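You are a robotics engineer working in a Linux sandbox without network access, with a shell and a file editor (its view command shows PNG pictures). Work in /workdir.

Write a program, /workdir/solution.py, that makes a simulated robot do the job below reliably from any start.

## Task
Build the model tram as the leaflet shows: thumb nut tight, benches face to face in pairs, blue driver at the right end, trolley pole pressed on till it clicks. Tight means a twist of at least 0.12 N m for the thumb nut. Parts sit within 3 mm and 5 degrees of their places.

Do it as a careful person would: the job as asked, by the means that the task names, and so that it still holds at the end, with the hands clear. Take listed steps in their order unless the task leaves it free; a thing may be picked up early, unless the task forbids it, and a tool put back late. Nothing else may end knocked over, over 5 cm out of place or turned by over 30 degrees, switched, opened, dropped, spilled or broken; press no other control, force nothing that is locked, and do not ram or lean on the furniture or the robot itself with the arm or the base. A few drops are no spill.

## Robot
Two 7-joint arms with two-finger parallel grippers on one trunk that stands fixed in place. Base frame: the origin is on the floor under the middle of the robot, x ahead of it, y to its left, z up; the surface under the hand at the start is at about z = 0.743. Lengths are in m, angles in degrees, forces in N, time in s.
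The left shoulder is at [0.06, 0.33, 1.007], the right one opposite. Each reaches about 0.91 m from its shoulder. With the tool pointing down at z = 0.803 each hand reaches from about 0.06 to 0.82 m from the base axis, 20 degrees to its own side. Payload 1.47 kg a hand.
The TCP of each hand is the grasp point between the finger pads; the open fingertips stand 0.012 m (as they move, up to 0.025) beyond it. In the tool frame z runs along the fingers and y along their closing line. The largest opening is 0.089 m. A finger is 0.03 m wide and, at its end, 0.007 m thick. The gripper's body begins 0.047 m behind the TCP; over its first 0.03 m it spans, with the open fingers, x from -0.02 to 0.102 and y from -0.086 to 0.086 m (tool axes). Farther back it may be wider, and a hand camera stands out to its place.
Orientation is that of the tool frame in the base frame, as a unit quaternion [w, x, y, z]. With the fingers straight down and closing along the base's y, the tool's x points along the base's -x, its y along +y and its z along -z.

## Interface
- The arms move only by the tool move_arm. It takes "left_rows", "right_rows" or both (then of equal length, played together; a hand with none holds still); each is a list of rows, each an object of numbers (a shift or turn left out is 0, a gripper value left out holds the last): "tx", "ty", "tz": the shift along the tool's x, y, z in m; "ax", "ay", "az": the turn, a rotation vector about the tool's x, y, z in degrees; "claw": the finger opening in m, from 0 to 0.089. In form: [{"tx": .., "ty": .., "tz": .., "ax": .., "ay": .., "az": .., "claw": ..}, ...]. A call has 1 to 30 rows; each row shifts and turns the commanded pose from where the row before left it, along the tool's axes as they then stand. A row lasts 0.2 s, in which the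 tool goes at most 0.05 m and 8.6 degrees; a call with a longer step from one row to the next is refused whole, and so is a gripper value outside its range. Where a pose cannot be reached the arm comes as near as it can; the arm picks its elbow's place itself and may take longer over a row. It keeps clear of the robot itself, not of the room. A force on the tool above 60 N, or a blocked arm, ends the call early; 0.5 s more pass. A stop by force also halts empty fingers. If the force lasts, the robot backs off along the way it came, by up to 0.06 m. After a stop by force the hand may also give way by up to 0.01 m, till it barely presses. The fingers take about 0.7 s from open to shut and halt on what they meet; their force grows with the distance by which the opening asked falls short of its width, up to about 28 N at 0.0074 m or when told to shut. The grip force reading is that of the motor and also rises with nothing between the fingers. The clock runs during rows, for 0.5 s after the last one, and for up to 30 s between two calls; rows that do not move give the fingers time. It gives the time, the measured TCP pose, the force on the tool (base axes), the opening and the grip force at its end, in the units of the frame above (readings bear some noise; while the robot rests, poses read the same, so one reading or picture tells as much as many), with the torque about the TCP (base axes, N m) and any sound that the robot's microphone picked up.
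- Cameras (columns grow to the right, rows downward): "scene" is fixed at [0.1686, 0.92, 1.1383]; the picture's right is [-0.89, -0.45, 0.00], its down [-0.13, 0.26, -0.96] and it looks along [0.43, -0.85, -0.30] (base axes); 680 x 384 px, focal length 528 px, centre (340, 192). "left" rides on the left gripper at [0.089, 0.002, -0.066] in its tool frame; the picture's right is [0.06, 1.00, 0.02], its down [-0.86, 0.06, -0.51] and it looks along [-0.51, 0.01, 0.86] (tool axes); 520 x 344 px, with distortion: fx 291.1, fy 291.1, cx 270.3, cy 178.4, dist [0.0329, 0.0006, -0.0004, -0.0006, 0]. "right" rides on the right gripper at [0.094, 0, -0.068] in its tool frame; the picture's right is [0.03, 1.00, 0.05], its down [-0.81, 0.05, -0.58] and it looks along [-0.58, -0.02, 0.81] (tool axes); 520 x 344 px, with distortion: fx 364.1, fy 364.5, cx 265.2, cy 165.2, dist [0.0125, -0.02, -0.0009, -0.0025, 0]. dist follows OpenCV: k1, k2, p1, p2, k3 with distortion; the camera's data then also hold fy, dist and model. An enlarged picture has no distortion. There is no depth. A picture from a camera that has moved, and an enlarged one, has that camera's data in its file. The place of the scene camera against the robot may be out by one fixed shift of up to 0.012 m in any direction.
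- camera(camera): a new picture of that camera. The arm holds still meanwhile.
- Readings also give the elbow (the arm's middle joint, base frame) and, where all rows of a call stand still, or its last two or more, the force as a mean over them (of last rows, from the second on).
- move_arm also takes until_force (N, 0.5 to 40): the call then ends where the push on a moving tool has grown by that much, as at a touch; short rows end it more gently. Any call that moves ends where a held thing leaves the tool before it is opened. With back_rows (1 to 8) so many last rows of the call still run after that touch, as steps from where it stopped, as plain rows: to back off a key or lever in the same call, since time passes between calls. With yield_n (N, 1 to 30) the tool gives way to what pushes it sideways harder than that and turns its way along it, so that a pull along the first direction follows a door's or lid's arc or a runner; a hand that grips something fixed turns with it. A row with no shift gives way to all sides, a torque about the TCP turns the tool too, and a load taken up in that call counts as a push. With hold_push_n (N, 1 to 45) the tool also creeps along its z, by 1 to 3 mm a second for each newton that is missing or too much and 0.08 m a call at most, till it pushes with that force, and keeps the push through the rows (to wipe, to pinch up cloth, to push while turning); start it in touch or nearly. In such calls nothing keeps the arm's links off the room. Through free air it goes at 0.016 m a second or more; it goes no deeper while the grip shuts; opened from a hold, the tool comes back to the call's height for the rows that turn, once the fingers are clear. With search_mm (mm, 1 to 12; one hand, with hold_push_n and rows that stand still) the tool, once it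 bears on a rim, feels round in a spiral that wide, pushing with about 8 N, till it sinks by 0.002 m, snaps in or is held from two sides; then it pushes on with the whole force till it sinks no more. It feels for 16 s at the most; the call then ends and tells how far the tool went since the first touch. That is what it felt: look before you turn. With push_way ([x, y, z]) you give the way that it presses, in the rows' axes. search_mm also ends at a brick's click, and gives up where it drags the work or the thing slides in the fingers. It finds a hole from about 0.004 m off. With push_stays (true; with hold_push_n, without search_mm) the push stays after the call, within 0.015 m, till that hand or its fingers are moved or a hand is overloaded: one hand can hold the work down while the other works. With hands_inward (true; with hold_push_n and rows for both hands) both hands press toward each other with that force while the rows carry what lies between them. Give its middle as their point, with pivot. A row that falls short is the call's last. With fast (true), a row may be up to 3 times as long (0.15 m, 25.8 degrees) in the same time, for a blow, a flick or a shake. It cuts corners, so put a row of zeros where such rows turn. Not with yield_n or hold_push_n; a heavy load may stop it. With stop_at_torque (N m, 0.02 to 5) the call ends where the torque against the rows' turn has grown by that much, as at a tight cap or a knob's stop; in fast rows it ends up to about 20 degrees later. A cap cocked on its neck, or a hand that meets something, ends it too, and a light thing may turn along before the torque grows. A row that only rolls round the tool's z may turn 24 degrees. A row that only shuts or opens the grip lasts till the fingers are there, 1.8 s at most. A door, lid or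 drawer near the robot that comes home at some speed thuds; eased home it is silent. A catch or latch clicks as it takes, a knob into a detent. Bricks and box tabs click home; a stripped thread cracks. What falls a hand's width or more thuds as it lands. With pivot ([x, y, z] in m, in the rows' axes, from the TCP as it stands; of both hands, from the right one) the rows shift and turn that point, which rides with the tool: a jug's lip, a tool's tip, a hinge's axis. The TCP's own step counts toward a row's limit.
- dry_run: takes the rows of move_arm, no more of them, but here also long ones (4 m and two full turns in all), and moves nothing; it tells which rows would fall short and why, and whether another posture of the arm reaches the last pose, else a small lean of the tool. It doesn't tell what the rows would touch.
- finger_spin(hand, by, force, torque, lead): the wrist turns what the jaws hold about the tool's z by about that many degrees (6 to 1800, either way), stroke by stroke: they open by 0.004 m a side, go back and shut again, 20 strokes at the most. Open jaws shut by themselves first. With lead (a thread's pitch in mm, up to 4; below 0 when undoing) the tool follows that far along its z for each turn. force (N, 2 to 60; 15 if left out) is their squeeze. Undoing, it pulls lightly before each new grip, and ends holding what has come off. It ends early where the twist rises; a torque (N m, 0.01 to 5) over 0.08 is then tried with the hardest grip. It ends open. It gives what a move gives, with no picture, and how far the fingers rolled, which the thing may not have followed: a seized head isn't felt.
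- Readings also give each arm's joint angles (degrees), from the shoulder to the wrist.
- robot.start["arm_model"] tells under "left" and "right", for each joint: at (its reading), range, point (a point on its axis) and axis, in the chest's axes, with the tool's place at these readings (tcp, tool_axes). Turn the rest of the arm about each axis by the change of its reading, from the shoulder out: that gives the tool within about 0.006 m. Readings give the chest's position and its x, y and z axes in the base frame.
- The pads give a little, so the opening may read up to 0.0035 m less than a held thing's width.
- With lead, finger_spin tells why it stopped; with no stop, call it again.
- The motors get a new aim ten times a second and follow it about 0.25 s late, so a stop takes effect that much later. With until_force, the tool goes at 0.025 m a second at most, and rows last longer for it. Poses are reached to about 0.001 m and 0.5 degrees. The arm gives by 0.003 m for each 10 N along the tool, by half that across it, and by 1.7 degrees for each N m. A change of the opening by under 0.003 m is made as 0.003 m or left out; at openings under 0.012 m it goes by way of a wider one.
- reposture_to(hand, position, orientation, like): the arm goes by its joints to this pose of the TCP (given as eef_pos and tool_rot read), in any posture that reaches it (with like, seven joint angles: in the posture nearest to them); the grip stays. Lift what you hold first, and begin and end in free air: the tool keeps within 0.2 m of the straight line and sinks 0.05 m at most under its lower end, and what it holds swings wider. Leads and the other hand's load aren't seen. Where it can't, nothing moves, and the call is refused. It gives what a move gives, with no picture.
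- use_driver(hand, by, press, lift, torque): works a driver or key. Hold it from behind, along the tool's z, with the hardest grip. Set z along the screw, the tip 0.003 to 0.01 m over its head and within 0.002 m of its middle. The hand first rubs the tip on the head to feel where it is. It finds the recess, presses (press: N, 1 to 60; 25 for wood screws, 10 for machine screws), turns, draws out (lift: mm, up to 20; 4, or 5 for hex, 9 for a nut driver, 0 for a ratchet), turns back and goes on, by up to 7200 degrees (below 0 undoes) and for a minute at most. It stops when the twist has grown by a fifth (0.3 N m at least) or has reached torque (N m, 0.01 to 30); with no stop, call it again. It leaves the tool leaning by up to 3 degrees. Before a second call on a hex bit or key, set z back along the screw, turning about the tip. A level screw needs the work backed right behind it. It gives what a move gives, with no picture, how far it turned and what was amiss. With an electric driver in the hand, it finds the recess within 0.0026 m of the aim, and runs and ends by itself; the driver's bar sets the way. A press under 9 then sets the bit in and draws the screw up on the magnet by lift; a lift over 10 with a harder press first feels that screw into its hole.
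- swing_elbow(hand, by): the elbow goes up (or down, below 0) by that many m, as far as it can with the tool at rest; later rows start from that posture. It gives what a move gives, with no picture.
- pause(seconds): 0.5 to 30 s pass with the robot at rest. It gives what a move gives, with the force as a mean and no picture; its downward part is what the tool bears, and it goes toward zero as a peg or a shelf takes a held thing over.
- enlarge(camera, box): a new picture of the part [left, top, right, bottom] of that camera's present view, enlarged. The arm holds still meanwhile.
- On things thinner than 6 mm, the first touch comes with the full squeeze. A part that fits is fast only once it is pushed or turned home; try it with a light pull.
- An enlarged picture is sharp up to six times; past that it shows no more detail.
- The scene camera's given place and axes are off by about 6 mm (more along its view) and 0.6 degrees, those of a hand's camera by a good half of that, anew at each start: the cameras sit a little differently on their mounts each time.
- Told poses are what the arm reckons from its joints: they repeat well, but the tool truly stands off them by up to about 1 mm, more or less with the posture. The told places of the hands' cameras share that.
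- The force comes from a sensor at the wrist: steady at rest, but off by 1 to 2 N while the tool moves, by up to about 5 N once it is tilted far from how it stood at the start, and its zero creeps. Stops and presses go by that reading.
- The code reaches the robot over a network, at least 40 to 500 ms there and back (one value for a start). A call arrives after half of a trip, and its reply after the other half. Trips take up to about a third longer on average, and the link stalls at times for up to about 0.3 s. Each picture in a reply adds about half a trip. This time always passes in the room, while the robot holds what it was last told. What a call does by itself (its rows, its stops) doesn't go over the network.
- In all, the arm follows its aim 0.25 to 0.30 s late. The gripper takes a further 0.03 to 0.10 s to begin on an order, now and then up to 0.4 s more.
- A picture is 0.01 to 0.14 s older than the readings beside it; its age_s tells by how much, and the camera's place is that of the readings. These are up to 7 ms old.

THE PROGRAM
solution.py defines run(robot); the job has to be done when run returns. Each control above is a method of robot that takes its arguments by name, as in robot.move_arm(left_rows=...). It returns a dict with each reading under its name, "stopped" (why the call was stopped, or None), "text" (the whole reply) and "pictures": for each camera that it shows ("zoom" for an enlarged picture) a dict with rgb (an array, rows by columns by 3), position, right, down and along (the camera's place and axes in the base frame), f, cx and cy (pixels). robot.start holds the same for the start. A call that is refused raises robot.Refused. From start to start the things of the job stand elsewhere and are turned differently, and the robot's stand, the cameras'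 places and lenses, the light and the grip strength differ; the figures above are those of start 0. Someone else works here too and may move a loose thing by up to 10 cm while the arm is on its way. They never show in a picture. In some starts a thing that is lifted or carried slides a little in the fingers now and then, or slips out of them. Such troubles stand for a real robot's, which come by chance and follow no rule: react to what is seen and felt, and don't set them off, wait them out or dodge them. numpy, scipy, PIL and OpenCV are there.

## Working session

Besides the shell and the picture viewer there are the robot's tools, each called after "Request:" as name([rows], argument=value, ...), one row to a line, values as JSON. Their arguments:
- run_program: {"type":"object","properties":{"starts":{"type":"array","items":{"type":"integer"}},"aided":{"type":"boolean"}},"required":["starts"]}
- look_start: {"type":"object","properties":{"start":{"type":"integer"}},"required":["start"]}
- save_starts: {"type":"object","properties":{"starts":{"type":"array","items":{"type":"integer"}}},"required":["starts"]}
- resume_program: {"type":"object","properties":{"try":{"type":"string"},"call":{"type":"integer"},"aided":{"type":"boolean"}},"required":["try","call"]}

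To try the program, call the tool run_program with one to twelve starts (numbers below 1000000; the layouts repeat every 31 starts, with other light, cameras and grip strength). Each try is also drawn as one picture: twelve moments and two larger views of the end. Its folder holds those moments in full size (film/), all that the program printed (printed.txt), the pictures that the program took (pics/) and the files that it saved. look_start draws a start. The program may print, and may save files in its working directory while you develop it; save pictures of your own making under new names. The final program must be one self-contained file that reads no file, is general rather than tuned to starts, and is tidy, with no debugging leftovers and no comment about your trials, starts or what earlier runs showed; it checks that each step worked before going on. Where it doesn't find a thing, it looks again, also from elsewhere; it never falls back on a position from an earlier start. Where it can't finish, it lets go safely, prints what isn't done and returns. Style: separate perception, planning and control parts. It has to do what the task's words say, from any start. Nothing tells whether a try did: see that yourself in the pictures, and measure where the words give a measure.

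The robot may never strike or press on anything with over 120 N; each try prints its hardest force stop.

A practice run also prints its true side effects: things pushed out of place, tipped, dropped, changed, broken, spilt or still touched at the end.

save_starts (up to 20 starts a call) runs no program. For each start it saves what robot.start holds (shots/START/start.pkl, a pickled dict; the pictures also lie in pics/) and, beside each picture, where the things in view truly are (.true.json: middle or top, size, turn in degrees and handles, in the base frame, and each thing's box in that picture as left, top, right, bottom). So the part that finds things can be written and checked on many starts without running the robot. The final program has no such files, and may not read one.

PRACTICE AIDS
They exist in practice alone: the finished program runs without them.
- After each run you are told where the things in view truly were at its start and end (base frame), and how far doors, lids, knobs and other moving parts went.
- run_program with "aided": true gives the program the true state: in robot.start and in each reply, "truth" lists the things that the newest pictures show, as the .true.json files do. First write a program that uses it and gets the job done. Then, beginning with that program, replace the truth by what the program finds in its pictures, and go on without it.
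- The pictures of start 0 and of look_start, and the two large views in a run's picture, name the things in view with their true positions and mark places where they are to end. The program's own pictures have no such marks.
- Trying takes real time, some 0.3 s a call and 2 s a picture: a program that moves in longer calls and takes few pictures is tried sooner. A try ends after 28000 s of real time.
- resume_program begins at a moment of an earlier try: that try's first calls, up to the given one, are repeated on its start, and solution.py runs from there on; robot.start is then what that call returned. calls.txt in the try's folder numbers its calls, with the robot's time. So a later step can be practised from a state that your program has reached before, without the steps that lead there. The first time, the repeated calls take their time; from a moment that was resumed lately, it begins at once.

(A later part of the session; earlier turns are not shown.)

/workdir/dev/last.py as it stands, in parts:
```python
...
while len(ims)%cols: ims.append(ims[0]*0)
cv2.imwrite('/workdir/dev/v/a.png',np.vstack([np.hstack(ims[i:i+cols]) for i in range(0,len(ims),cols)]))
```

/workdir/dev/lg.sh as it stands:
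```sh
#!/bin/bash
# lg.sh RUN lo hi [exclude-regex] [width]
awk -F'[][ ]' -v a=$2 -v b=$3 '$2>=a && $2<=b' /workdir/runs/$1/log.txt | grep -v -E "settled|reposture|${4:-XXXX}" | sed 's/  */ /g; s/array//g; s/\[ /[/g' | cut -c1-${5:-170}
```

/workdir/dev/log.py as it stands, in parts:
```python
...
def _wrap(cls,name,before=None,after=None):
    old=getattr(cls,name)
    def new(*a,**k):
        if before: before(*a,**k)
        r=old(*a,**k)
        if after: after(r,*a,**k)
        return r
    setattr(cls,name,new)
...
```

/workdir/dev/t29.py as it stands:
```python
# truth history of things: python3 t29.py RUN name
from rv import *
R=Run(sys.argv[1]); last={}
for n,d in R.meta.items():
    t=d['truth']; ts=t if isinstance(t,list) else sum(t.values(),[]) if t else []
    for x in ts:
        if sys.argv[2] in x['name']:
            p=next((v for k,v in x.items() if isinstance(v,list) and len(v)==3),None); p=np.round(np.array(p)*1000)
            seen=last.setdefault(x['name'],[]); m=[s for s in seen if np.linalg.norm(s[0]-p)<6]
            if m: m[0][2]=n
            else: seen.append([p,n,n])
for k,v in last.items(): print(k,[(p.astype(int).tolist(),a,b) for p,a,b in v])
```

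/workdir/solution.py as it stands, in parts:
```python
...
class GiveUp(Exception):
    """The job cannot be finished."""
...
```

```bash
cd /workdir && cat src/c_fit.py; grep -n "def side_shape\|'side':\|def floor_shape\|'floor':" src/b_kit.py
```

```text
# ======================================================================================
# Perception: fitting known shapes to the edges in pictures
# ======================================================================================

def tint(rgb):
    """Two colour ratios that shading leaves alone and a colour cast only shifts."""
    r, g, b = np.moveaxis(np.log(np.asarray(rgb, np.float32) + 10), -1, 0)
    return np.stack([r - g, (r + g) / 2 - b], -1)


def lightness(rgb):
    return np.log(np.asarray(rgb, np.float32).mean(-1) + 10)


TINTS, LIGHTNESSES = tint(list(COLOURS.values())), lightness(list(COLOURS.values()))

# How far a fit may shift a body along and turn it about three axes.
ANY_POSE = np.array([20, 20, 20, 30, 30, 30.0])
AT_ANY_LEVEL = np.array([20, 20, 10, 0.01, 0.01, 30])
RESTING = np.array([20, 20, 0.15, 0.01, 0.01, 30])
LYING = np.array([20, 20, 1, 4, 4, 30.0])
SEATED = np.array([1, 1, 0.4, 0.01, 0.01, 1])
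NUDGED = np.array([5, 5, 0.4, 0.01, 0.01, 2])
SHIFTED = np.array([3, 3, 0.1, 0.01, 0.01, 0.01])
LET_GO = np.array([2, 2, 0.7, 2, 2, 4])
UNMOVED = np.array([0.5, 0.5, 0.15, 0.01, 0.01, 0.15])
IN_FINGERS = np.array([1.5, 0.4, 0.2, 0.2, 0.6, 0.3])
HANDED_OVER = np.array([2, 0.4, 2, 1, 1.5, 1.5])
SLIDING = np.array([10, 0.5, 10, 0.5, 15, 0.5])


def table_colour(image):
    """The colour of the greenest wide area in a picture."""
    smooth = cv2.blur(image, (9, 9))
    r, g, b = np.moveaxis(np.log(smooth + 4), -1, 0)
    greenness = np.minimum(g - r, g - b)
    return np.median(smooth[greenness > np.percentile(greenness, 95) - 0.08], 0)


class View:
    """A picture without distortion, its camera's pose, the fingers in it, and the table's colour."""

    def __init__(self, picture, pose, fingers=(), green=None):
        self.rgb, self.pose, self.fingers = picture['rgb'], pose, list(fingers)
        self.f, self.centre = picture['f'], np.array([picture['cx'], picture['cy']]) - 0.5
        self.size = np.array(self.rgb.shape[1::-1])
        self.soft = cv2.GaussianBlur(self.rgb.astype(np.float32), (0, 0), 0.7)
        self.green = table_colour(self.soft) if green is None else green

    @property
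    def eye(self):
        return self.pose[:3, 3]

    def project(self, points):
        local = apply(inv(self.pose), points)
        return local[..., :2] / np.maximum(local[..., 2:], 1) * self.f + self.centre

    def rays(self, pixels):
        flat = (np.asarray(pixels) - self.centre) / self.f
        return unit(np.concatenate([flat, np.ones_like(flat[..., :1])], -1) @ self.pose[:3, :3].T)

    def on_level(self, pixels, z):
        rays = self.rays(pixels)
        return self.eye + rays * (z - self.eye[2]) / np.minimum(rays[..., 2:], -1e-3)

    def shows(self, pixels, margin=0):
        return ((pixels >= margin) & (pixels <= self.size - 1 - margin)).all(-1)

    def sample(self, pixels, image=None):
        pixels = np.asarray(pixels, np.float32)
        return cv2.remap(self.soft if image is None else image, pixels[..., 0], pixels[..., 1],
                         cv2.INTER_LINEAR, borderMode=cv2.BORDER_REPLICATE)

    def pixel_size(self, point):
        return (point - self.eye) @ self.pose[:3, 2] / self.f


class Trace:
    """Points on a body's visible edges, and the picture's edges found across each of them."""

    def __init__(self, view, body, others, reach, count=500):
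        self.view, self.pixel = view, max(view.pixel_size(body.middle), 0.02)
        self._pick_points(body, count)
        self._keep_visible(body, others)
        self.reach = int(np.clip(reach / self.pixel, 4, 70))
        if len(self.points):
            self._find_edges()

    def _keep(self, good):
        for name in ('points', 'pixels', 'across', 'source'):
            setattr(self, name, getattr(self, name)[good])

    def _pick_points(self, body, count):
        view, shape = self.view, body.shape
        edges = shape.outline(apply(inv(body.pose), view.eye))
        ends = view.project(apply(body.pose, shape.vertices[edges]))
        length = np.minimum(norm(ends[:, 1] - ends[:, 0]), 1500)
        total = np.cumsum(length)
        marks = np.arange(1, total[-1], np.clip(total[-1] / (3 * count), 2, 12))
        edge = np.searchsorted(total, marks)
        share = (1 - (total[edge] - marks) / length[edge])[:, None]
        self.source = np.c_[edges[edge], share]
        self.points = shape.vertices[edges[edge, 0]] * (1 - share) + shape.vertices[edges[edge, 1]] * share
        self.pixels = view.project(apply(body.pose, self.points))
        self.across = unit(ends[edge, 1] - ends[edge, 0])[:, ::-1] * (1, -1)
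        self._keep(view.shows(self.pixels, 3))

    def _keep_visible(self, body, others):
        view, count = self.view, len(self.points)
        aside = self.across * np.clip(0.25 / self.pixel, 1, 2.5)
        rays = view.rays(np.vstack([self.pixels - aside, self.pixels + aside]))
        depth, normal, paint, owner = (a.reshape(2, count, *a.shape[1:])
                                       for a in cast([body, *others, *view.fingers], view.eye, rays))
        behind = depth - norm(apply(body.pose, self.points) - view.eye)
        slack = 1.2 + 2 * self.pixel
        seen = ((np.abs(behind) < slack) & (owner == 0)).any(0) & ((behind > -slack) | (owner == 0)).all(0)
        seen &= behind.max(0) > -slack / 2
        painted = paint[0] != paint[1]
        good = seen & (painted | ((normal[0] * normal[1]).sum(1) < 0.8) | (np.ptp(depth, axis=0) > 4))
        self.contrast = (TINTS[paint[1]] - TINTS[paint[0]])[good]
        self.weight = np.where(painted, 1.0, 0.5)[good]
        self._keep(good)

    def _find_edges(self):
        steps = np.arange(-self.reach - 2, self.reach + 3)
        line = self.pixels[:, None] + steps[:, None] * self.across[:, None]
        along = (self.across[:, ::-1] * (1, -1))[:, None]
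        colour = np.mean([self.view.sample(line + k * along) for k in (-2, -1, 0, 1, 2)], 0)
        rise = norm(colour[:, 2:] - colour[:, :-2])
        before, here, after = rise[:, :-2], rise[:, 1:-1], rise[:, 2:]
        hue, light = tint(colour), lightness(colour)
        miss = norm(hue[:, 4:] - hue[:, :-4] - 0.85 * self.contrast[:, None])
        leeway = 0.2 + 0.35 * norm(self.contrast)[:, None] + 0.4 * np.abs(light[:, 4:] - light[:, :-4])
        agrees = np.exp(-0.5 * (miss / leeway) ** 2)
        clear = (here / (3 + 0.06 * colour[:, 2:-2].mean(2))) ** 2
        score = clear / (1 + clear) * (0.1 + 0.9 * agrees) * ((here > before) & (here >= after))
        place = steps[2:-2] + np.clip((after - before) / np.maximum(4 * here - 2 * before - 2 * after, 1e-6), -.5, .5)
        best = np.argsort(-score, 1)[:, :6]
        self.score, self.offset = np.take_along_axis(score, best, 1), np.take_along_axis(place, best, 1)

    def travel(self, pose):
        """How many pixels each point has moved across its edge with the body at a pose."""
        return ((self.view.project(apply(pose, self.points)) - self.pixels) * self.across).sum(1)

    def slopes(self, pose, about):
        """Each point's travel for a unit step of the body, in each of its six freedoms."""
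        points = apply(pose, self.points)
        local = apply(inv(self.view.pose), points)
        pull = np.c_[self.across, -(self.across * local[:, :2]).sum(1) / local[:, 2]] * (self.view.f / local[:, 2:])
        pull = pull @ self.view.pose[:3, :3].T
        return np.c_[pull, np.radians(np.cross(points - about, pull))]

    def match(self, pose, blur):
        """For each point, the way to the edges near it and how much they count."""
        way = self.offset - self.travel(pose)[:, None]
        near = self.score * np.exp(-0.5 * (way / blur) ** 2)
        total = near.sum(1)
        sharp = near ** 2
        return (sharp * way).sum(1) / (sharp.sum(1) + 1e-12), self.weight * total / (total + 0.25)

    def support(self, pose):
        way = self.offset - self.travel(pose)[:, None]
        blur = max(1.2, 0.25 / self.pixel)
        return (np.minimum(1, self.score * 1.6) * np.exp(-0.5 * (way / blur) ** 2)).max(1)


class Fit:
    """A body's pose as fitted to views; quality is the share of its edges that were found."""

    def __init__(self, body, views, others=(), freedom=RESTING, reach=4.0, axes=np.eye(3)):
        self.body, self.views, self.others = body.at(body.pose), views, others
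        self.start, self.axes = body.pose, np.kron(np.eye(2), axes)
        self.freedom = np.asarray(freedom, float)
        self.stiffness = self.axes @ np.diag(self.freedom ** -2) @ self.axes.T
        self.quality, self.count, self.knowledge = 0.0, 0, self.stiffness
        while self._trace(reach):
            if reach > 1.0:
                self._sweep(reach)
            self._settle(reach)
            if reach <= 1.0:
                self._judge()
                break
            reach = max(1.0, reach / 3)

    @property
    def pose(self):
        return self.body.pose

    def _trace(self, reach):
        traces = [Trace(view, self.body, self.others, 1.3 * reach) for view in self.views]
        self.traces = [t for t in traces if len(t.points) >= 12]
        return bool(self.traces)

    def _sweep(self, reach):
        """Tries many small steps at once and takes the one that lays most edges on edges."""
        limit = np.minimum(2 * self.freedom, np.repeat([reach, min(15, np.degrees(reach / self.body.shape.radius))], 3))
        slopes = [t.slopes(self.pose, self.body.middle) @ self.axes for t in self.traces]
        draws = np.random.default_rng(0).uniform(-1, 1, (1200, 6)) * limit
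        draws[0] = 0
        best = np.zeros(6)
        for scale in (1, 0.3):
            steps = np.clip(best + draws * scale, -limit, limit)
            total = np.zeros(len(steps))
            for t, slope in zip(self.traces, slopes):
                some = np.arange(0, len(slope), 1 + len(slope) // 300)
                blur = max(1.0, 0.2 * scale * reach / t.pixel)
                grid = np.arange(-t.reach - 1, t.reach + 2)
                field = (t.score[some, :, None] * np.exp(-0.5 * ((t.offset[some, :, None] - grid) / blur) ** 2)).max(1)
                field[:, [0, -1]] = 0
                cell = np.clip(np.rint(slope[some] @ steps.T).astype(int) + t.reach + 1, 0, len(grid) - 1)
                total += t.weight[some] @ np.take_along_axis(field, cell, 1) / t.weight[some].sum()
            best = steps[np.argmax(total - 0.004 * ((steps / limit) ** 2).sum(1))]
        self.body.pose = nudge(self.pose, self.axes @ best, self.body.middle)

    def _settle(self, reach):
        for share in (0.3, 0.25, 0.2, 0.15, 0.15, 0.12, 0.12, 0.12):
            middle = self.body.middle
            matrix = self.stiffness.copy()
            pull = -self.stiffness @ gap(self.pose, self.start, self.body.shape.middle)
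            for t in self.traces:
                way, weight = t.match(self.pose, max(1.0, share * min(reach, 3) / t.pixel, 0.2 / t.pixel))
                slope = t.slopes(self.pose, middle)
                weight = weight * min(1, 60 / len(way)) / max(0.7, 0.12 / t.pixel) ** 2
                matrix += slope.T @ (slope * weight[:, None])
                pull += slope.T @ (way * weight)
            self.body.pose = nudge(self.pose, np.linalg.solve(matrix, pull), middle)
            self.knowledge = matrix

    def _judge(self):
        found = sum(t.weight @ t.support(self.pose) for t in self.traces)
        self.quality = found / sum(t.weight.sum() for t in self.traces)
        self.count = sum(len(t.points) for t in self.traces)


def calibrate(fits):
    """The correction to a camera's told place, and the true pose of the flat thing that it saw in fits."""
    middle = fits[0].body.shape.middle
    rough = shift(*fits[0].pose[:3, 3]) @ turn(Z * heading(fits[0].pose[:3, 0]))
    arm_error = np.diag(np.repeat([0.3, 0.08], 3) ** 2)
    weights = [np.linalg.inv(np.linalg.cholesky(np.linalg.inv(fit.knowledge) + arm_error)) for fit in fits]

    def unpack(p):
        return shift(*p[:3]) @ turn(p[3:6]), nudge(rough, np.r_[p[6:9], 0, 0, p[9]])

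    def misses(p):
        correction, pose = unpack(p)
        seeming = [fit.views[0].pose @ inv(correction) @ inv(fit.views[0].pose) @ pose for fit in fits]
        return np.concatenate([p[:3] / 4, p[3:6] / 0.6,
                               *[w @ gap(s, fit.pose, middle) for w, s, fit in zip(weights, seeming, fits)]])

    plain = least_squares(misses, np.zeros(10)).x
    return unpack(least_squares(misses, plain, loss='soft_l1', f_scale=2).x)
132:    'plinth': plinth_solids(), 'wheelset': wheelset_solids(), 'truck': truck_solids(), 'floor': floor_solids(),
134:    'passenger': figure_solids('red'), 'side': side_solids(), 'cab': cab_solids(), 'roof': roof_solids(),
157:COUNTS = {'plinth': 1, 'floor': 1, 'roof': 1, 'side': 2, 'rack': 1, 'full rack': 1, 'truck': 1, 'tray': 1, 'cab': 2,
167:    'truck': [Y, unit(0.24 * Y - Z)], 'floor': [-Z], 'roof': [unit(0.59 * Y - Z)], 'nut': [X, -Z], 'driver': [X],
169:    'side': [unit(Y - 0.04 * Z), unit(-Y - 0.08 * Z)],
233:    'side': ((np.linspace(-55, 55, 40), -3, (23.7, 24.7)), (np.linspace(-55, 55, 40), -3, (15, 18))),
235:ABOUT_FACE = {'plinth': turn(Z * 180), 'side': shift(y=-2) @ turn(Z * 180)}
249:    'floor': across(58, [Y], (0, -45, 45, -85, 85), zs=[4]) + across(8, [Z], (-74, 74), (-25, 25), [4]),
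254:    'side': across(4, [Y], (0, -42, 42), [-1], [47]) + across(10, [Y], (-42, 42), zs=[2.4])
268:    'wheelset': ((0, 0, -7), 52), 'truck': ((0, 0, 6), 50), 'floor': ((0, 0, 1.3), 58), 'nut': ((0, 0, 5), 20.3),
270:    'side': ((0, -1, 35), 4), 'cab': ((0, 0, 22), 48), 'roof': ((0, 0, 4), 56), 'box': ((0, 0, 7.5), 26),
278:SECURED_BY = {'wheelset': 'truck', 'truck': 'floor', 'floor': 'thumb nut', 'nut': 'thumb nut',
296:    'bench': either_way((12 * Y, 7), (8 * X, 10)), 'side': either_way((66 * X, 1.5), (-5 * Y, 12)),
```

```bash
cd /workdir && grep -n "def floor_solids" -A22 src/b_kit.py; grep -n "def side_solids" -A14 src/b_kit.py;  grep -n "def roof_solids" -A18 src/b_kit.py; sed -n 192,222p src/b_kit.py; sed -n 274,305p src/b_kit.py; awk '$2>960 && $2<1420 && ($3=="enlarge"||$3=="camera")' runs/065_start198/calls.txt | tr '\n' ';'; ls runs/065_start198/pics | sed -n '300,380p' | grep png | tr '\n' ' '; ls runs/065_start198/pics | tail -3
```

```text
45:def floor_solids():
46-    solids = [block(220, 58, (0, 3), 'red'), block(220, 58, (3, 8), 'wood'), rod(6.6, (0, 8))]
47-    for end in ENDS:
48-        solids += [block(16.8, 24.8, (3, 8), at=(end * 24, 0)), block(16.8, 24.8, (3, 8), at=(end * 54, 0)),
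49-                   rod(12.8, (3, 8), at=(end * 74, 0)), block(22.7, 48.7, (3, 8), at=(end * 95, 0)),
50-                   block(132.7, 10.7, (3, 8), at=(0, end * 21)), rod(6.6, (0, 8), at=(end * 39, 0))]
51-    return solids
52-
53-
54-def nut_solids():
55-    return [rod(12, (0, 4), 'brass'), rod(20.76, (4, 13), 'brass', sides=12).moved(turn(Z * 15)), rod(6.6, (0, 13))]
56-
57-
58-def bench_solids():
59-    return [block(15.7, 23.8, (0.8, 12.7), 'brown'), block((-7.8, -4.3), 23.7, (12.7, 28.4), 'brown'),
60-            block((-4.3, 7.7), 22.9, (12.7, 14.6), 'red'), block(12, 20, (0, 0.8), 'brown')]
61-
62-
63-def figure_solids(paint):
64-    return [lathe([(12, 0), (12, 22.3), (5.4, 27.3)], paint), lathe([(11.9, 35.6), (9.2, 39)], paint),
65-            lathe([(5.2, 27.3), (9, 29.9), (10.4, 32.5), (9, 35.6)], 'skin')]
66-
67-
68:def side_solids():
69-    wall = (-3, 1)
70-    return [block(132, 10, (0, 4.8), 'yellow'), block(132, wall, (4.8, 26.5), 'yellow'),
71-            block(132, wall, (48, 56), 'cream'), block(132, (-3.4, -2), (22.5, 26.3), 'stripe'),
72-            *[block(4.8, wall, (26.5, 48), 'cream', (post * 21.2, 0)) for post in range(-3, 4)]]
73-
74-
75-def cab_solids():
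76-    front = (7, 11)
77-    solids = [block(22, 48, (0, 4), 'yellow'), block(front, 48, (0, 26.5), 'yellow'),
78-              block(front, 48, (48, 56), 'cream'), block((11, 11.4), 48, (22, 25.5), 'stripe'),
79-              rod(9, (11, 12.5), 'brass').moved(shift(z=15) @ ALONG_X)]
80-    for end in ENDS:
81-        wall = (0, end * 22)
82-        solids += [block(22, 4, (0, 26.5), 'yellow', wall), block(22, 4, (48, 56), 'cream', wall),
91:def roof_solids():
92-    plug = np.vstack([block(198, 33.7, (0, 6)).points, block(202.7, 38.3, (2.6, 6)).points])
93-    return [Solid(plug, 'grey'), block(224, 55.8, (6, 13), 'grey'), block(135, 29, (13, 20.6), 'cream'),
94-            block(139, 32.3, (20.6, 22.6), 'grey'), ROOF_PIN,
95-            *[block(12.6, 26.5, (8, 13), at=(end * 94, 0)) for end in ENDS]]
96-
97-
98-def box_solids():
99-    return [block(11.9, 25.8, (0, 16.2), 'red'), block(12.1, 20.2, (5.4, 14.5), 'white')]
100-
101-
102-POLE_BASE_HEIGHT = 14.5
103-POLE_ROD = shift(z=13.25) @ turn((0, -61.2, 0))
104-
105-
106-def pole_solids():
107-    return [lathe([(24, 0.1), (24, 11.3), (23.2, 13), (5, 15)], 'black', sides=24),
108-            rod(2.1, (3, 69.1), 'brass', sides=12).moved(POLE_ROD),
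109-            rod(5.9, 2.2, 'brass', sides=12).moved(POLE_ROD @ shift(z=69.1) @ ALONG_Y)]
        return [turn(Z * angle) for angle in range(0, 360, 30)]
    if kind == 'wheelset':
        return [turn(Z * end) @ turn(Y * roll) for end in (0, 180) for roll in range(0, 360, 15)]
    return [np.eye(4)] if kind in ONE_WAY else [np.eye(4), turn(Z * 180)]


def releases(kind, up):
    """The poses, against one at rest, in which a part may be let go, with their costs; squat parts tip home."""
    rest, found = resting(kind, up, 0, np.zeros(3)), {}
    tilts = [20 * end * axis for end in ENDS for axis in (X, Y) if kind in SQUAT]
    for tilt, likeness in itertools.product([np.zeros(3), *tilts], likenesses(kind)):
        pose = turn(tilt) @ rest @ likeness
        pose = shift(z=-Body(kind, pose).hull[:, 2].min()) @ pose
        found.setdefault(tuple(pose[2, :3].round(2)), (norm(tilt) / 4, inv(rest) @ pose))
    return list(found.values())


def at_rest(body, level):
    """A fitted pose, spun level where the part is round, and put on the table where it is all but there."""
    pose, shape = body.pose, body.shape
    if body.kind in ROUND and (body.kind in FIGURES or abs(pose[2, 2]) < 0.9):
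        pose = pose @ turn(Z * heading(pose[2]))
    if body.kind == 'wheelset':
        pose = pose @ turn(Y * heading(pose[2, [2, 0]]))
    if apply(pose, shape.hull)[:, 2].min() > level + 2.5:
        return pose
    if pose[2, 2] > 0 and norm(pose[2, :2]) * shape.radius < 1.5:
        pose = nudge(pose, np.r_[0, 0, 0, swing(pose[:3, 2], Z)], body.middle)
    return shift(z=level - apply(pose, shape.hull)[:, 2].min()) @ pose


# How high above its seat a part stays till it is turned or pressed home.
LOOSE_HEIGHTS = {'nut': 6.2, 'pole': 1.5}

# The part that, once it is built in, keeps a kind of part from being knocked out.
SECURED_BY = {'wheelset': 'truck', 'truck': 'floor', 'floor': 'thumb nut', 'nut': 'thumb nut',
              **dict.fromkeys(('bench', *FIGURES, 'side', 'cab'), 'roof')}

# Free spots on the plinth where a fingertip can hold it down.
PLINTH_CORNERS = list(itertools.product((-123, 123), (-48, 48), [12]))


def is_grip_usable(kind, slip):
    """Whether the fingers still clear a part's neighbours after it slid by a step, in the tool's axes."""
    return abs(slip[0]) < (3.5 if kind in ROUND else 7) and slip[2] > -2 and abs(slip[4]) < 10


def either_way(*edges):
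    return list(itertools.product(*[[(edge, slant), (-edge, slant)] for edge, slant in edges]))


# A foot enters its pocket aslant. Each way of entry lists the edges that lead, in their order, with their slants.
ENTRIES = {
    'bench': either_way((12 * Y, 7), (8 * X, 10)), 'side': either_way((66 * X, 1.5), (-5 * Y, 12)),
    'cab': either_way((24 * Y, 3.5), (11 * X, 8)), 'box': either_way((13 * Y, 6.5), (6 * X, 13)),
    **dict.fromkeys(FIGURES, [((6 * X, 14),), *either_way((6 * Y, 14))]),
}


def slanted(entry, offsets=(0, 0), shares=(1, 1)):
    """A part's pose against its seat, with each leading edge moved outward and dipped by a share of its slant."""
    pose, corner = np.eye(4), np.zeros(3)
    for (edge, slant), offset, share in zip(entry, offsets, shares):
2141_zoom.png 2149_zoom.png 2152_zoom.png 2174_zoom.png 217_zoom.png 2195_zoom.png 2216_zoom.png 2245_zoom.png 2249_zoom.png 2252_zoom.png 2256_zoom.png 2260_zoom.png 2264_zoom.png 2279_zoom.png 2280_zoom.png 2284_zoom.png 2288_zoom.png 228_zoom.png 2292_zoom.png 2296_zoom.png 229_zoom.png 2305_zoom.png 2308_zoom.png 2329_zoom.png 232_zoom.png 233_zoom.png 2350_zoom.png 2371_zoom.png 2401_zoom.png 2405_zoom.png 2408_zoom.png 240_zoom.png 2412_zoom.png 2416_zoom.png 2421_zoom.png 2430_zoom.png 2438_zoom.png 2447_zoom.png 2450_zoom.png 245_zoom.png 2471_zoom.png 975_zoom.png
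996_zoom.json
996_zoom.png
```

```bash
cd /workdir && awk '$2>960 && $2<1520 && ($4=="enlarge"||$4=="camera"){printf "%s@%d ",$1,$2}' runs/065_start198/calls.txt; python3 - <<'EOF'
import json,glob,os,cv2,numpy as np
d='runs/065_start198/pics/'
ns=[int(l.split()[0]) for l in open('runs/065_start198/calls.txt') if 960<float(l.split()[1])<1150 and 'enlarge' in l]
ims=[]
for n in ns:
    f=f'{d}{n:03d}_zoom.png'
    if not os.path.exists(f): continue
    im=cv2.imread(f); s=min(400/im.shape[1],270/im.shape[0]); im=cv2.resize(im,None,fx=s,fy=s,interpolation=cv2.INTER_AREA)
    c=np.zeros((270,400,3),np.uint8); c[:im.shape[0],:im.shape[1]]=im[:270,:400]; cv2.putText(c,str(n),(5,20),0,.7,(255,255,255),2); ims.append(c)
while len(ims)%4: ims.append(ims[0]*0)
cv2.imwrite('dev/v/a.png',np.vstack([np.hstack(ims[i:i+4]) for i in range(0,len(ims),4)]))
EOF
```

```text
595@962 596@962 603@974 612@990 615@992 621@1004 626@1013 634@1027 637@1032 644@1046 649@1055 657@1069 660@1075 667@1089 671@1097 680@1114 681@1114 684@1119 685@1119 692@1133 699@1143 708@1158 709@1158 712@1164 713@1164 720@1177 731@1196 732@1197 733@1197 734@1197 735@1197 736@1197 737@1197 738@1197 739@1197 740@1197 741@1198 745@1203 746@1204 747@1204 748@1204 749@1204 750@1204 751@1204 752@1204 753@1204 754@1205 755@1205 759@1218 767@1233 775@1244 784@1260 787@1264 808@1294 829@1323 850@1352 879@1402 883@1409 886@1413 890@1418 894@1424 899@1437 907@1452 910@1456 931@1487 952@1517 
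```

View /workdir/dev/v/a.png

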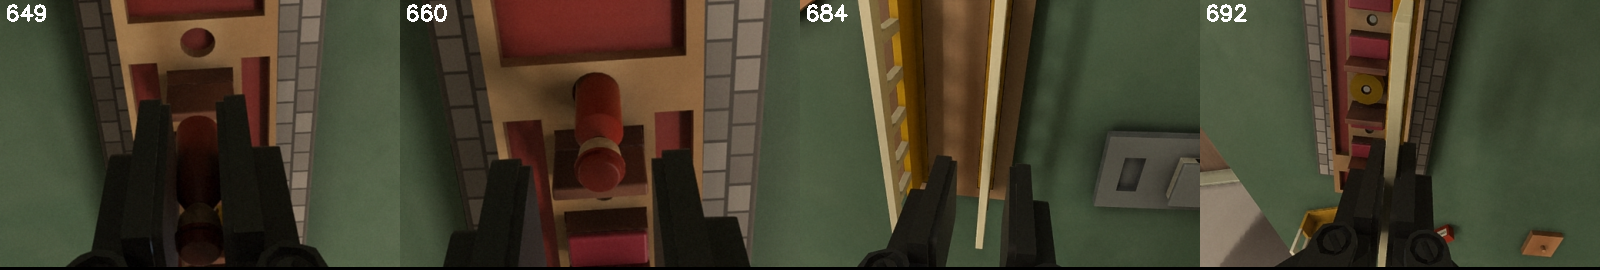

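```bash
cd /workdir && cat > dev/sheet.py <<'EOF'
import sys,glob,os,cv2,numpy as np
run,lo,hi=sys.argv[1],int(sys.argv[2]),int(sys.argv[3]); W=int(sys.argv[4]) if len(sys.argv)>4 else 400; H=W*344//520; C=1600//W
fs=sorted((int(os.path.basename(f).split('_')[0]),f) for f in glob.glob(f'/workdir/runs/{run}/pics/*.png'))
ims=[]
for n,f in fs:
    if not lo<=n<=hi: continue
    im=cv2.imread(f); s=min(W/im.shape[1],H/im.shape[0]); im=cv2.resize(im,None,fx=s,fy=s,interpolation=cv2.INTER_AREA)[:H,:W]
    c=np.zeros((H,W,3),np.uint8); c[:im.shape[0],:im.shape[1]]=im; cv2.putText(c,str(n),(5,20),0,.7,(255,255,255),2); ims.append(c)
while len(ims)%C: ims.append(ims[0]*0)
cv2.imwrite('/workdir/dev/v/a.png',np.vstack([np.hstack(ims[i:i+C]) for i in range(0,len(ims),C)]))
EOF
python3 dev/sheet.py 065_start198 661 775
```

```text
(no output)
```

View /workdir/dev/v/a.png

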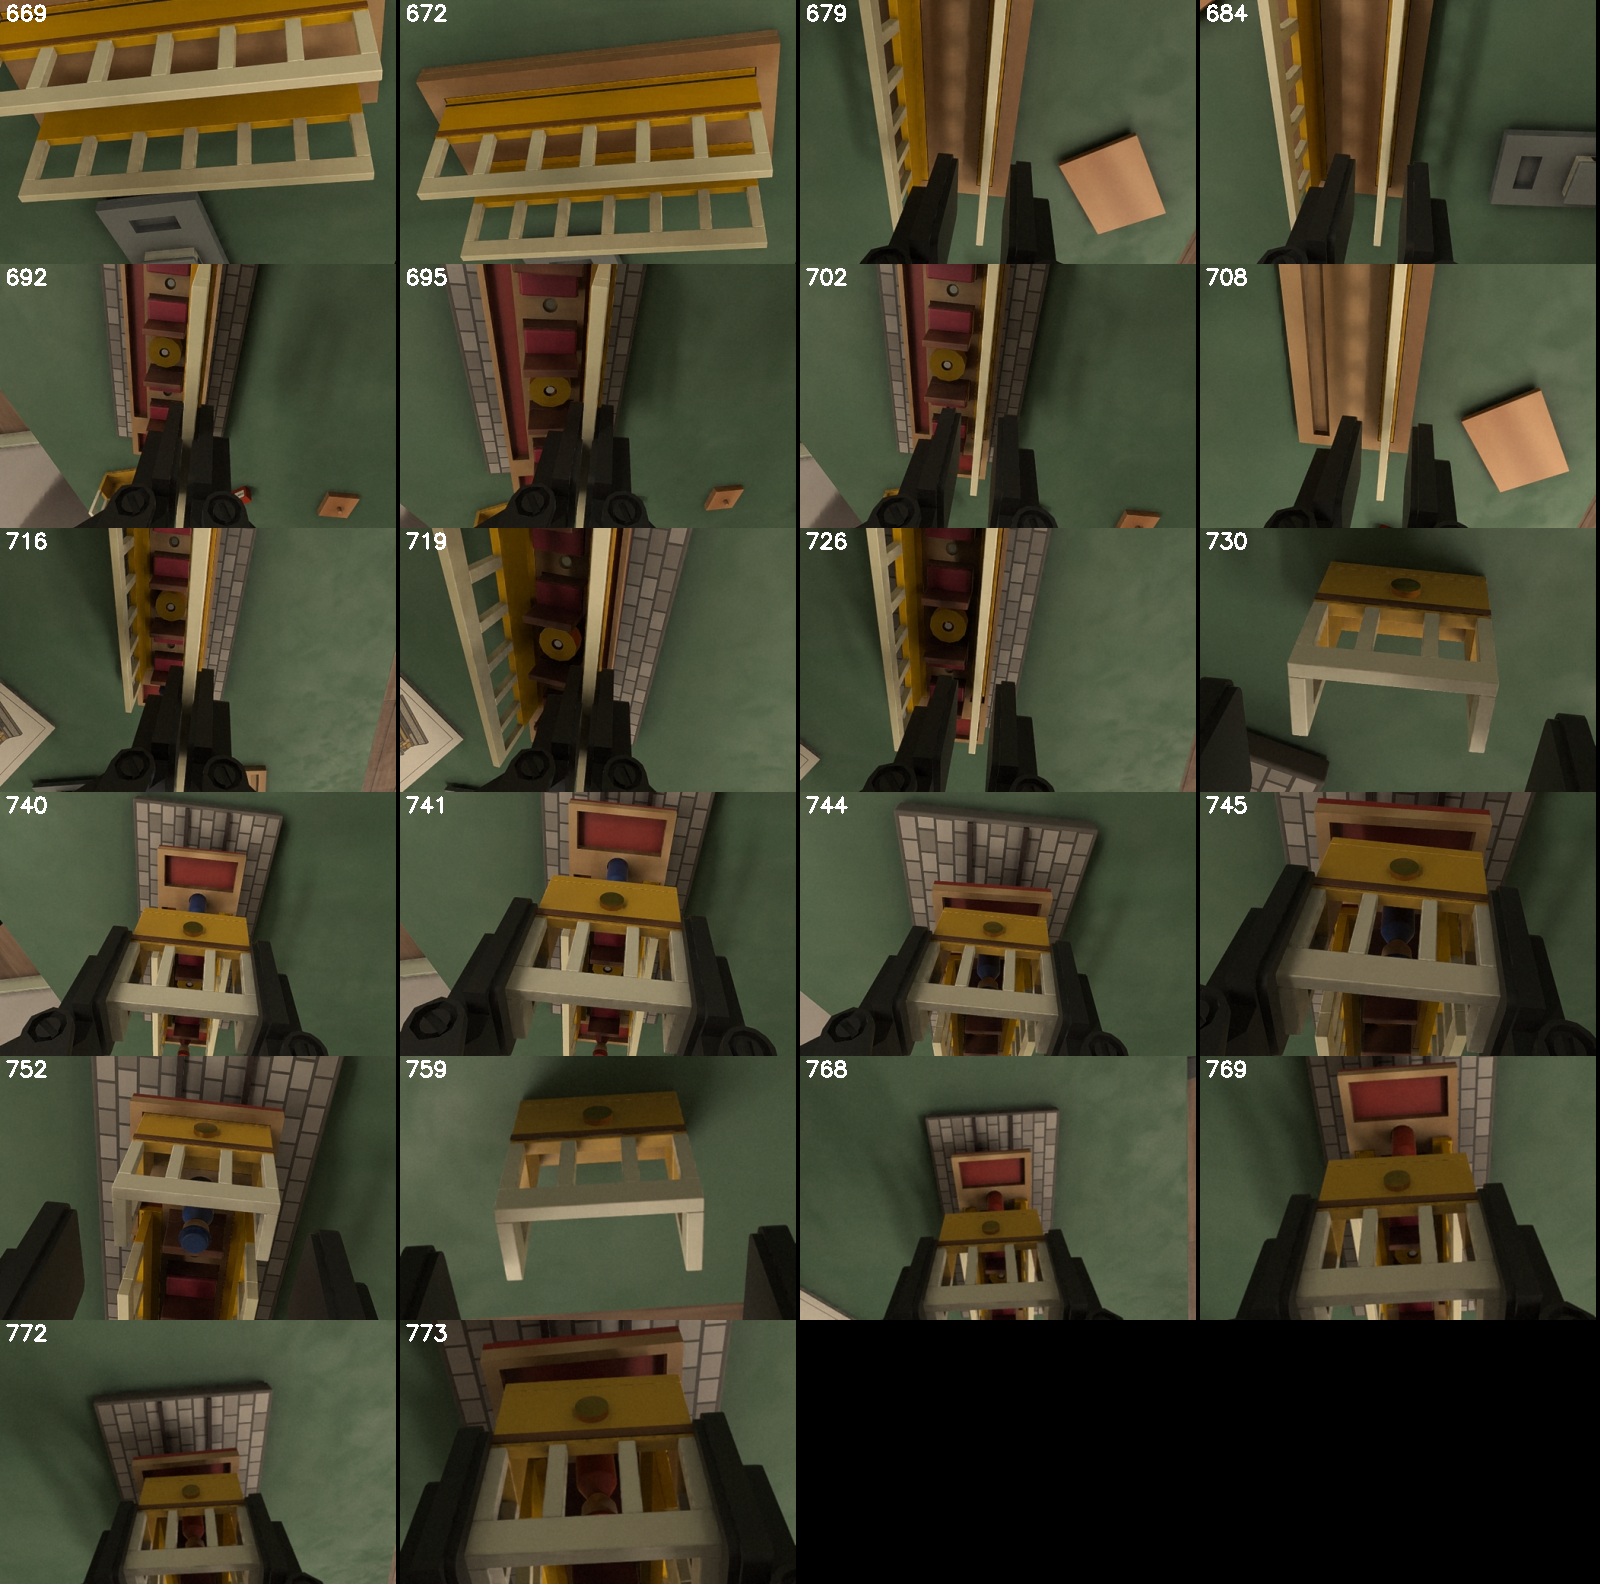

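```bash
cd /workdir && cp solution.py /tmp/solution_065.py && cat dev/build.py && cat dev/drop.py && cat > dev/stop_roof.py <<'EOF'

def _stop(j,seat):
    if seat.kind=='roof': raise GiveUp('dev stop')
_wrap(Job,'work_on',before=_stop)
EOF
python3 dev/build.py dev/log.py dev/stop_roof.py
```

```text
import sys,glob,pickle,zlib,base64,ast,builtins,symtable
# usage: build.py [extra files appended...] [RUNDIR:N to embed saved state]
src=''.join(open(f).read() for f in sorted(glob.glob('/workdir/src/*.py')))
for f in sys.argv[1:]:
    if ':' in f:
        d,n=f.split(':'); d=glob.glob(f'/workdir/runs/{d}*')[0]; st={**{v['n']:v['state'] for v in pickle.load(open(d+'/views.pkl','rb'))},**pickle.load(open(d+'/states.pkl','rb'))}[int(n)]
        src+=f'\nSTATE_N={n}\nSTATE={base64.b64encode(zlib.compress(pickle.dumps(st)))!r}\n'
    else: src+='\n\n'+open(f).read()
open('/workdir/solution.py','w').write(src); g={'__name__':'__main__'}; exec(compile(src,'solution.py','exec'),g); print(len(src.splitlines()),'lines')
def walk(t):
    for s in t.get_symbols():
        if t.get_name()!='top' and s.is_global() and s.is_referenced() and s.get_name() not in g and not hasattr(builtins,s.get_name()) and s.get_name() not in('STATE','STATE_N','experiment'): print('UNDEFINED',s.get_name(),'in',t.get_name())
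    for c in t.get_children(): walk(c)
walk(symtable.symtable(src,'s','exec'))
# dev only: lets go of a carried part at a random point, once for each seat, to practise the recovery
_D={'rng':None,'done':set(),'seat':None}
_travel=Arm.travel
def _dropping_travel(arm,poses,table):
    rng=_D['rng']=_D['rng'] or (_D['seat'] and np.random.default_rng(int(abs(table.level*1000))))
    if arm.load and _D['seat'] and _D['seat'] not in _D['done']:
        _D['done'].add(_D['seat'])
        if rng.random()<DROP_RATE:
            k=int(rng.integers(3,len(poses)+1)) if len(poses)>3 else len(poses); part=list(poses[:k])
            if k>3: _travel(arm,part[:-2],table); part=part[-2:]
            if rng.random()<.5: part[-1]=shift(z=10)@part[-1]@turn(rng.uniform(-15,15,3)*(1,1,0))
            rows=rows_through(arm.aim,part,25)+[{}]*3; rows[max(0,len(rows)-6)]['claw']=min(.088,arm.opening/1000+.02); arm.aim=part[-1]
            arm.play(rows); log('DROPPED',arm.load.kind,arm.carried.middle.round(),k,len(poses)); arm.stopped='left the tool'; arm.check_grip()
    _travel(arm,poses,table)
Arm.travel=_dropping_travel
DROP_RATE=0.25
_wrap(Job,'advance',before=lambda j,s:_D.update(seat=s.name))
3399 lines
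```

Request:
run_program(starts=[198], aided=true)

```text
start 198: the program ran to its end; ended at 1231 s after 783 calls; force stops 0; side effects: none; picture: runs/066_start198/film.png
truly, at the start (base frame, m): cobbled plinth middle [0.686, 0.079, 0.769], turned 46.0 degrees; wheelset middle [0.65, 0.568, 0.748], turned -168.0 degrees; wheelset middle [0.533, -0.181, 0.748], turned -125.0 degrees; tram truck middle [0.635, 0.294, 0.75], turned 6.0 degrees; tram floor middle [0.493, 0.127, 0.741], turned -93.0 degrees; tram bench middle [0.48, -0.243, 0.751], turned -39.0 degrees; tram bench middle [0.571, -0.157, 0.751], turned -58.0 degrees; tram bench middle [0.624, -0.405, 0.751], turned 17.0 degrees; tram bench middle [0.6, -0.114, 0.751], turned 142.0 degrees; driver figure middle [0.565, -0.336, 0.757], turned 21.0 degrees; passenger figure middle [0.538, -0.415, 0.757], turned -22.0 degrees; tram side middle [0.571, 0.433, 0.769], turned -93.0 degrees; tram side middle [0.615, 0.431, 0.769], turned 87.0 degrees; tram cab middle [0.512, -0.109, 0.765], turned -85.0 degrees; tram cab middle [0.518, -0.307, 0.765], turned 1.0 degrees; tram roof middle [0.798, 0.39, 0.752], turned 2.0 degrees
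truly, at the end (base frame, m): cobbled plinth middle [0.617, 0.079, 0.769], turned 75.0 degrees; wheelset middle [0.609, 0.049, 0.765], turned -105.0 degrees; wheelset middle [0.625, 0.111, 0.765], turned 75.0 degrees; tram truck middle [0.618, 0.079, 0.774], turned 75.0 degrees; tram floor middle [0.618, 0.079, 0.785], turned -105.0 degrees; tram bench middle [0.625, 0.102, 0.798], turned 75.0 degrees; tram bench middle [0.612, 0.057, 0.798], turned -105.0 degrees; tram bench middle [0.632, 0.132, 0.798], turned -105.0 degrees; tram bench middle [0.605, 0.028, 0.798], turned 75.0 degrees; driver figure middle [0.637, 0.15, 0.804], turned 129.0 degrees; passenger figure middle [0.599, 0.008, 0.804], turned -130.0 degrees; tram side middle [0.639, 0.074, 0.812], turned 75.0 degrees; tram side middle [0.601, 0.097, 0.815], turned -105.0 degrees; tram cab middle [0.643, 0.171, 0.812], turned 75.0 degrees; tram cab middle [0.594, -0.012, 0.812], turned -105.0 degrees; tram roof middle [0.798, 0.39, 0.752], turned 2.0 degrees
Setback: the side lies a little differently
Giving up: GiveUp('dev stop')
Not done: roof, right destination box, left destination box, trolley pole, pressing the trolley pole on
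```

```bash
cd /workdir && dev/lg.sh 066_start198 595 790 'settled|reposture' 170 | grep -v "cab\|bench\|driver\|passenger" | head -90; cd dev; python3 t29.py 066_start198 side | tail -30
```

```text
[605 961s] grasp 12.0/12 [-0.53 0. 0.45 0. -0.11 0. ] [0. -0.1 0. ]
[611 971s] fit line_up floor q=0.83 n=462 [-0.31 -0.43 -0.07 -0. 0. 0.27]
[615 976s] fit line_up floor q=0.88 n=367 [-0.03 0.07 -0.58 0. -0. -0.08]
[617 980s] felt False -0.04 above goal; xy [0.14 -0.05] F [0. 0.4 0.6]
[618 984s] slipped in: F [-0.6 -1.3 -0.1] at [1.22 0.76 0.29]
[619 985s] felt True 4.52 above goal; xy [-0.32 -0.65] F [0. -0.9 0.1]
[622 988s] fit _is_seated floor q=0.80 n=246 [-0.2 -2.02 -0.51 0. 0. 0.06]
[630 1002s] fit _fit_or_forget side q=0.85 n=761 [0.05 0.38 -0.18 0. -0. 0.01]
[630 1002s] mark side 0.03107153
[630 1002s] fit _read_mark side q=0.85 n=762 [0.12 -0.03 -0.11 -0. -0. -0.01]
[633 1004s] fit _fit_or_forget side q=0.82 n=1069 [-0.04 0.27 -0.14 0. -0. -0.03]
[633 1004s] mark side 1.3177978
[633 1004s] fit _read_mark side q=0.82 n=1069 [0.1 -0.03 -0.1 0. -0. -0.01]
[633 1004s] PLAN near side left side [572. 433. 769.] cost 0.0 w4 lean 0 up [-0. 0. 1.] seat
[639 1016s] fit _fit_or_forget side q=0.86 n=591 [-0.5 -0.21 -0.02 -0. -0. 0.07]
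[643 1023s] grasp 4.0/4 [-0.25 0. -0.11 0. -0.01 0. ] [0.3 0.3 1. ]
[648 1032s] fit check_load side q=0.81 n=287 [0.42 0. -0.01 0.04 0.11 0.2 ]
[648 1032s] fit check_load side q=0.81 n=306 [2.45 -0.03 2.76 0.06 5.48 0.28]
[648 1032s] fit line_up floor q=0.76 n=341 [0.19 -0.31 0.02 -0. -0. -0.11]
[651 1036s] fit check_load side q=0.82 n=286 [-0.18 0.05 0.03 -0.02 -0.05 0.03]
[651 1036s] fit check_load side q=0.84 n=309 [2.25 -0.03 4.98 -0.07 6.46 0.14]
[651 1036s] fit line_up floor q=0.77 n=271 [0.19 0.2 -0.06 -0. -0. -0.07]
[653 1040s] felt False 0.79 above goal; xy [-0.28 -0.31] F [-1.5 0.6 2.4]
[654 1046s] slipped in: F [-1.6 0.4 0.3] at [-0.15 0.3 -0.07]
[655 1047s] felt True 4.63 above goal; xy [0.04 -0.26] F [-0.1 0.3 1. ]
[655 1047s] HEIGHT near side -0.37 F [-0.1 0.3 1. ] T [-0.07 0.02 0. ] off [0.01 -0.22 -0.37]
[658 1050s] fit _is_seated floor q=0.75 n=400 [-0.22 -0.33 -0.11 -0. -0. 0.09]
[658 1050s] fit <genexpr> side q=0.83 n=560 [0.17 0.27 -0.14 0. 0. -0.04]
[658 1050s] fit <genexpr> side q=0.83 n=564 [0.24 0.53 -0.31 -0.27 0.12 -0.02]
[658 1050s] PLAN far side left side [616. 430. 769.] cost 0.0 w4 lean 0 up [0. -0. 1.] seat
[662 1056s] fit _fit_or_forget side q=0.92 n=554 [-0.33 8.01 -0.02 -0. -0. 0.08]
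[662 1056s] SETBACK the side lies a little differently 1
[662 1056s] PLAN far side left side [616. 438. 769.] cost 0.0 w4 lean 0 up [0. -0. 1.] seat
[666 1059s] fit _fit_or_forget side q=0.93 n=563 [0.55 4.34 -0.01 -0. -0. -0.05]
[670 1065s] grasp 4.0/4 [-0.32 0. 0.35 0. -0.08 0. ] [-0.1 0.2 1.2]
[675 1075s] fit check_load side q=0.77 n=305 [-0.7 0.09 -0.01 -0. 0.12 0.38]
[675 1075s] fit check_load side q=0.74 n=315 [-3.12 -0.02 -3.31 0.08 -3.36 0.48]
[675 1075s] fit line_up floor q=0.80 n=338 [-0.17 -0.4 0.05 0. -0. -0.07]
[678 1080s] fit check_load side q=0.73 n=299 [1.05 -0.33 0.02 -0.05 0.01 0.03]
[678 1080s] fit check_load side q=0.78 n=273 [-0.43 -0.44 -0.46 0.04 -0.3 0.14]
[678 1080s] fit line_up floor q=0.78 n=374 [-0.07 -0.1 -0.08 0. -0. 0.02]
[680 1084s] felt True 1.81 above goal; xy [-0.46 -0.59] F [-0.8 0.3 0.9]
[681 1090s] slipped in: F [-2.2 0.4 5.4] at [-0.18 0.83 3.69]
[682 1092s] felt True 6.88 above goal; xy [0.58 0.41] F [-0.1 0.2 1.6]
[682 1092s] HEIGHT far side 1.89 F [-0.1 0.2 1.6] T [0.04 -0.03 0. ] off [-0.55 0.72 1.89]
[685 1094s] fit _is_seated floor q=0.78 n=427 [0.29 0.09 -0.07 0. -0. 0.11]
[685 1094s] fit <genexpr> side q=0.82 n=577 [0.05 -0.07 -0.01 -0. -0. -0.1 ]
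[685 1094s] fit <genexpr> side q=0.91 n=580 [0.13 0.04 0.18 0.25 -0.47 -0.09]
[693 1109s] grasp 48.0/48 [-0.22 0. 0.34 0. -0.41 0. ] [0.1 0.3 0.9]
[699 1118s] fit line_up floor q=0.82 n=509 [-0.14 0.52 0.26 -0. -0. 0.01]
[703 1124s] fit line_up floor q=0.77 n=510 [0.19 0.32 0.02 -0. 0. 0.07]
[705 1128s] felt False 0.68 above goal; xy [0.13 0.29] F [0. -0.5 1.2]
[706 1133s] slipped in: F [0. 1.8 0.4] at [1.31 0.35 0.96]
[707 1134s] felt True 4.26 above goal; xy [0.66 0.19] F [0.1 1.1 1.1]
[710 1137s] fit _is_seated floor q=0.74 n=342 [1.15 1.6 0.16 -0. -0. -0.07]
[722 1156s] grasp 48.0/48 [-0.28 0. 0.77 0. 0.34 0. ] [-0.4 -0.2 -0.2]
[728 1163s] fit line_up floor q=0.84 n=453 [-0.19 -0.31 -0.29 -0. -0. 0. ]
[732 1169s] fit line_up floor q=0.79 n=341 [-0.28 -0.25 -0.01 0. -0. 0.03]
[734 1173s] felt False 0.34 above goal; xy [0.29 0.59] F [-0.4 -0.2 0.1]
[735 1178s] slipped in: F [-0.2 -1.2 0.1] at [0.53 0.01 0.49]
[736 1179s] felt True 4.19 above goal; xy [0.47 0.21] F [-0.3 -0.6 0.4]
[739 1182s] fit _is_seated floor q=0.75 n=343 [-0.09 -1.18 -0.36 0. -0. -0.01]
[773 1206s] fit inspect_model plinth q=0.71 n=1722 [0.11 -0.16 0.33 0. 0. -0.01]
[773 1206s] fit <genexpr> side q=0.84 n=1501 [0.14 -0.1 -0.6 -0. -0. 0.06]
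[773 1206s] fit <genexpr> side q=0.84 n=1504 [0.16 -0.09 -0.85 0.15 -0.23 0.02]
[773 1206s] fit <genexpr> side q=0.60 n=1420 [-0. 0.08 0.87 0. -0. 0.41]
[773 1206s] fit <genexpr> side q=0.67 n=1408 [0.24 0.63 1.12 2.53 -0.76 -0.32]
[773 1206s] INSPECTED 10 []
[783 1231s] END real 1451 cpu 90 elbow -0.4299 MB 406
tram side [([571, 433, 769], 18, 639), ([615, 431, 769], 18, 666), ([639, 75, 861], 648, 648), ([633, 74, 823], 651, 651), ([638, 74, 812], 658, 773), ([601, 96, 881], 675, 675), ([596, 97, 824], 678, 678), ([601, 97, 815], 685, 773)]
```

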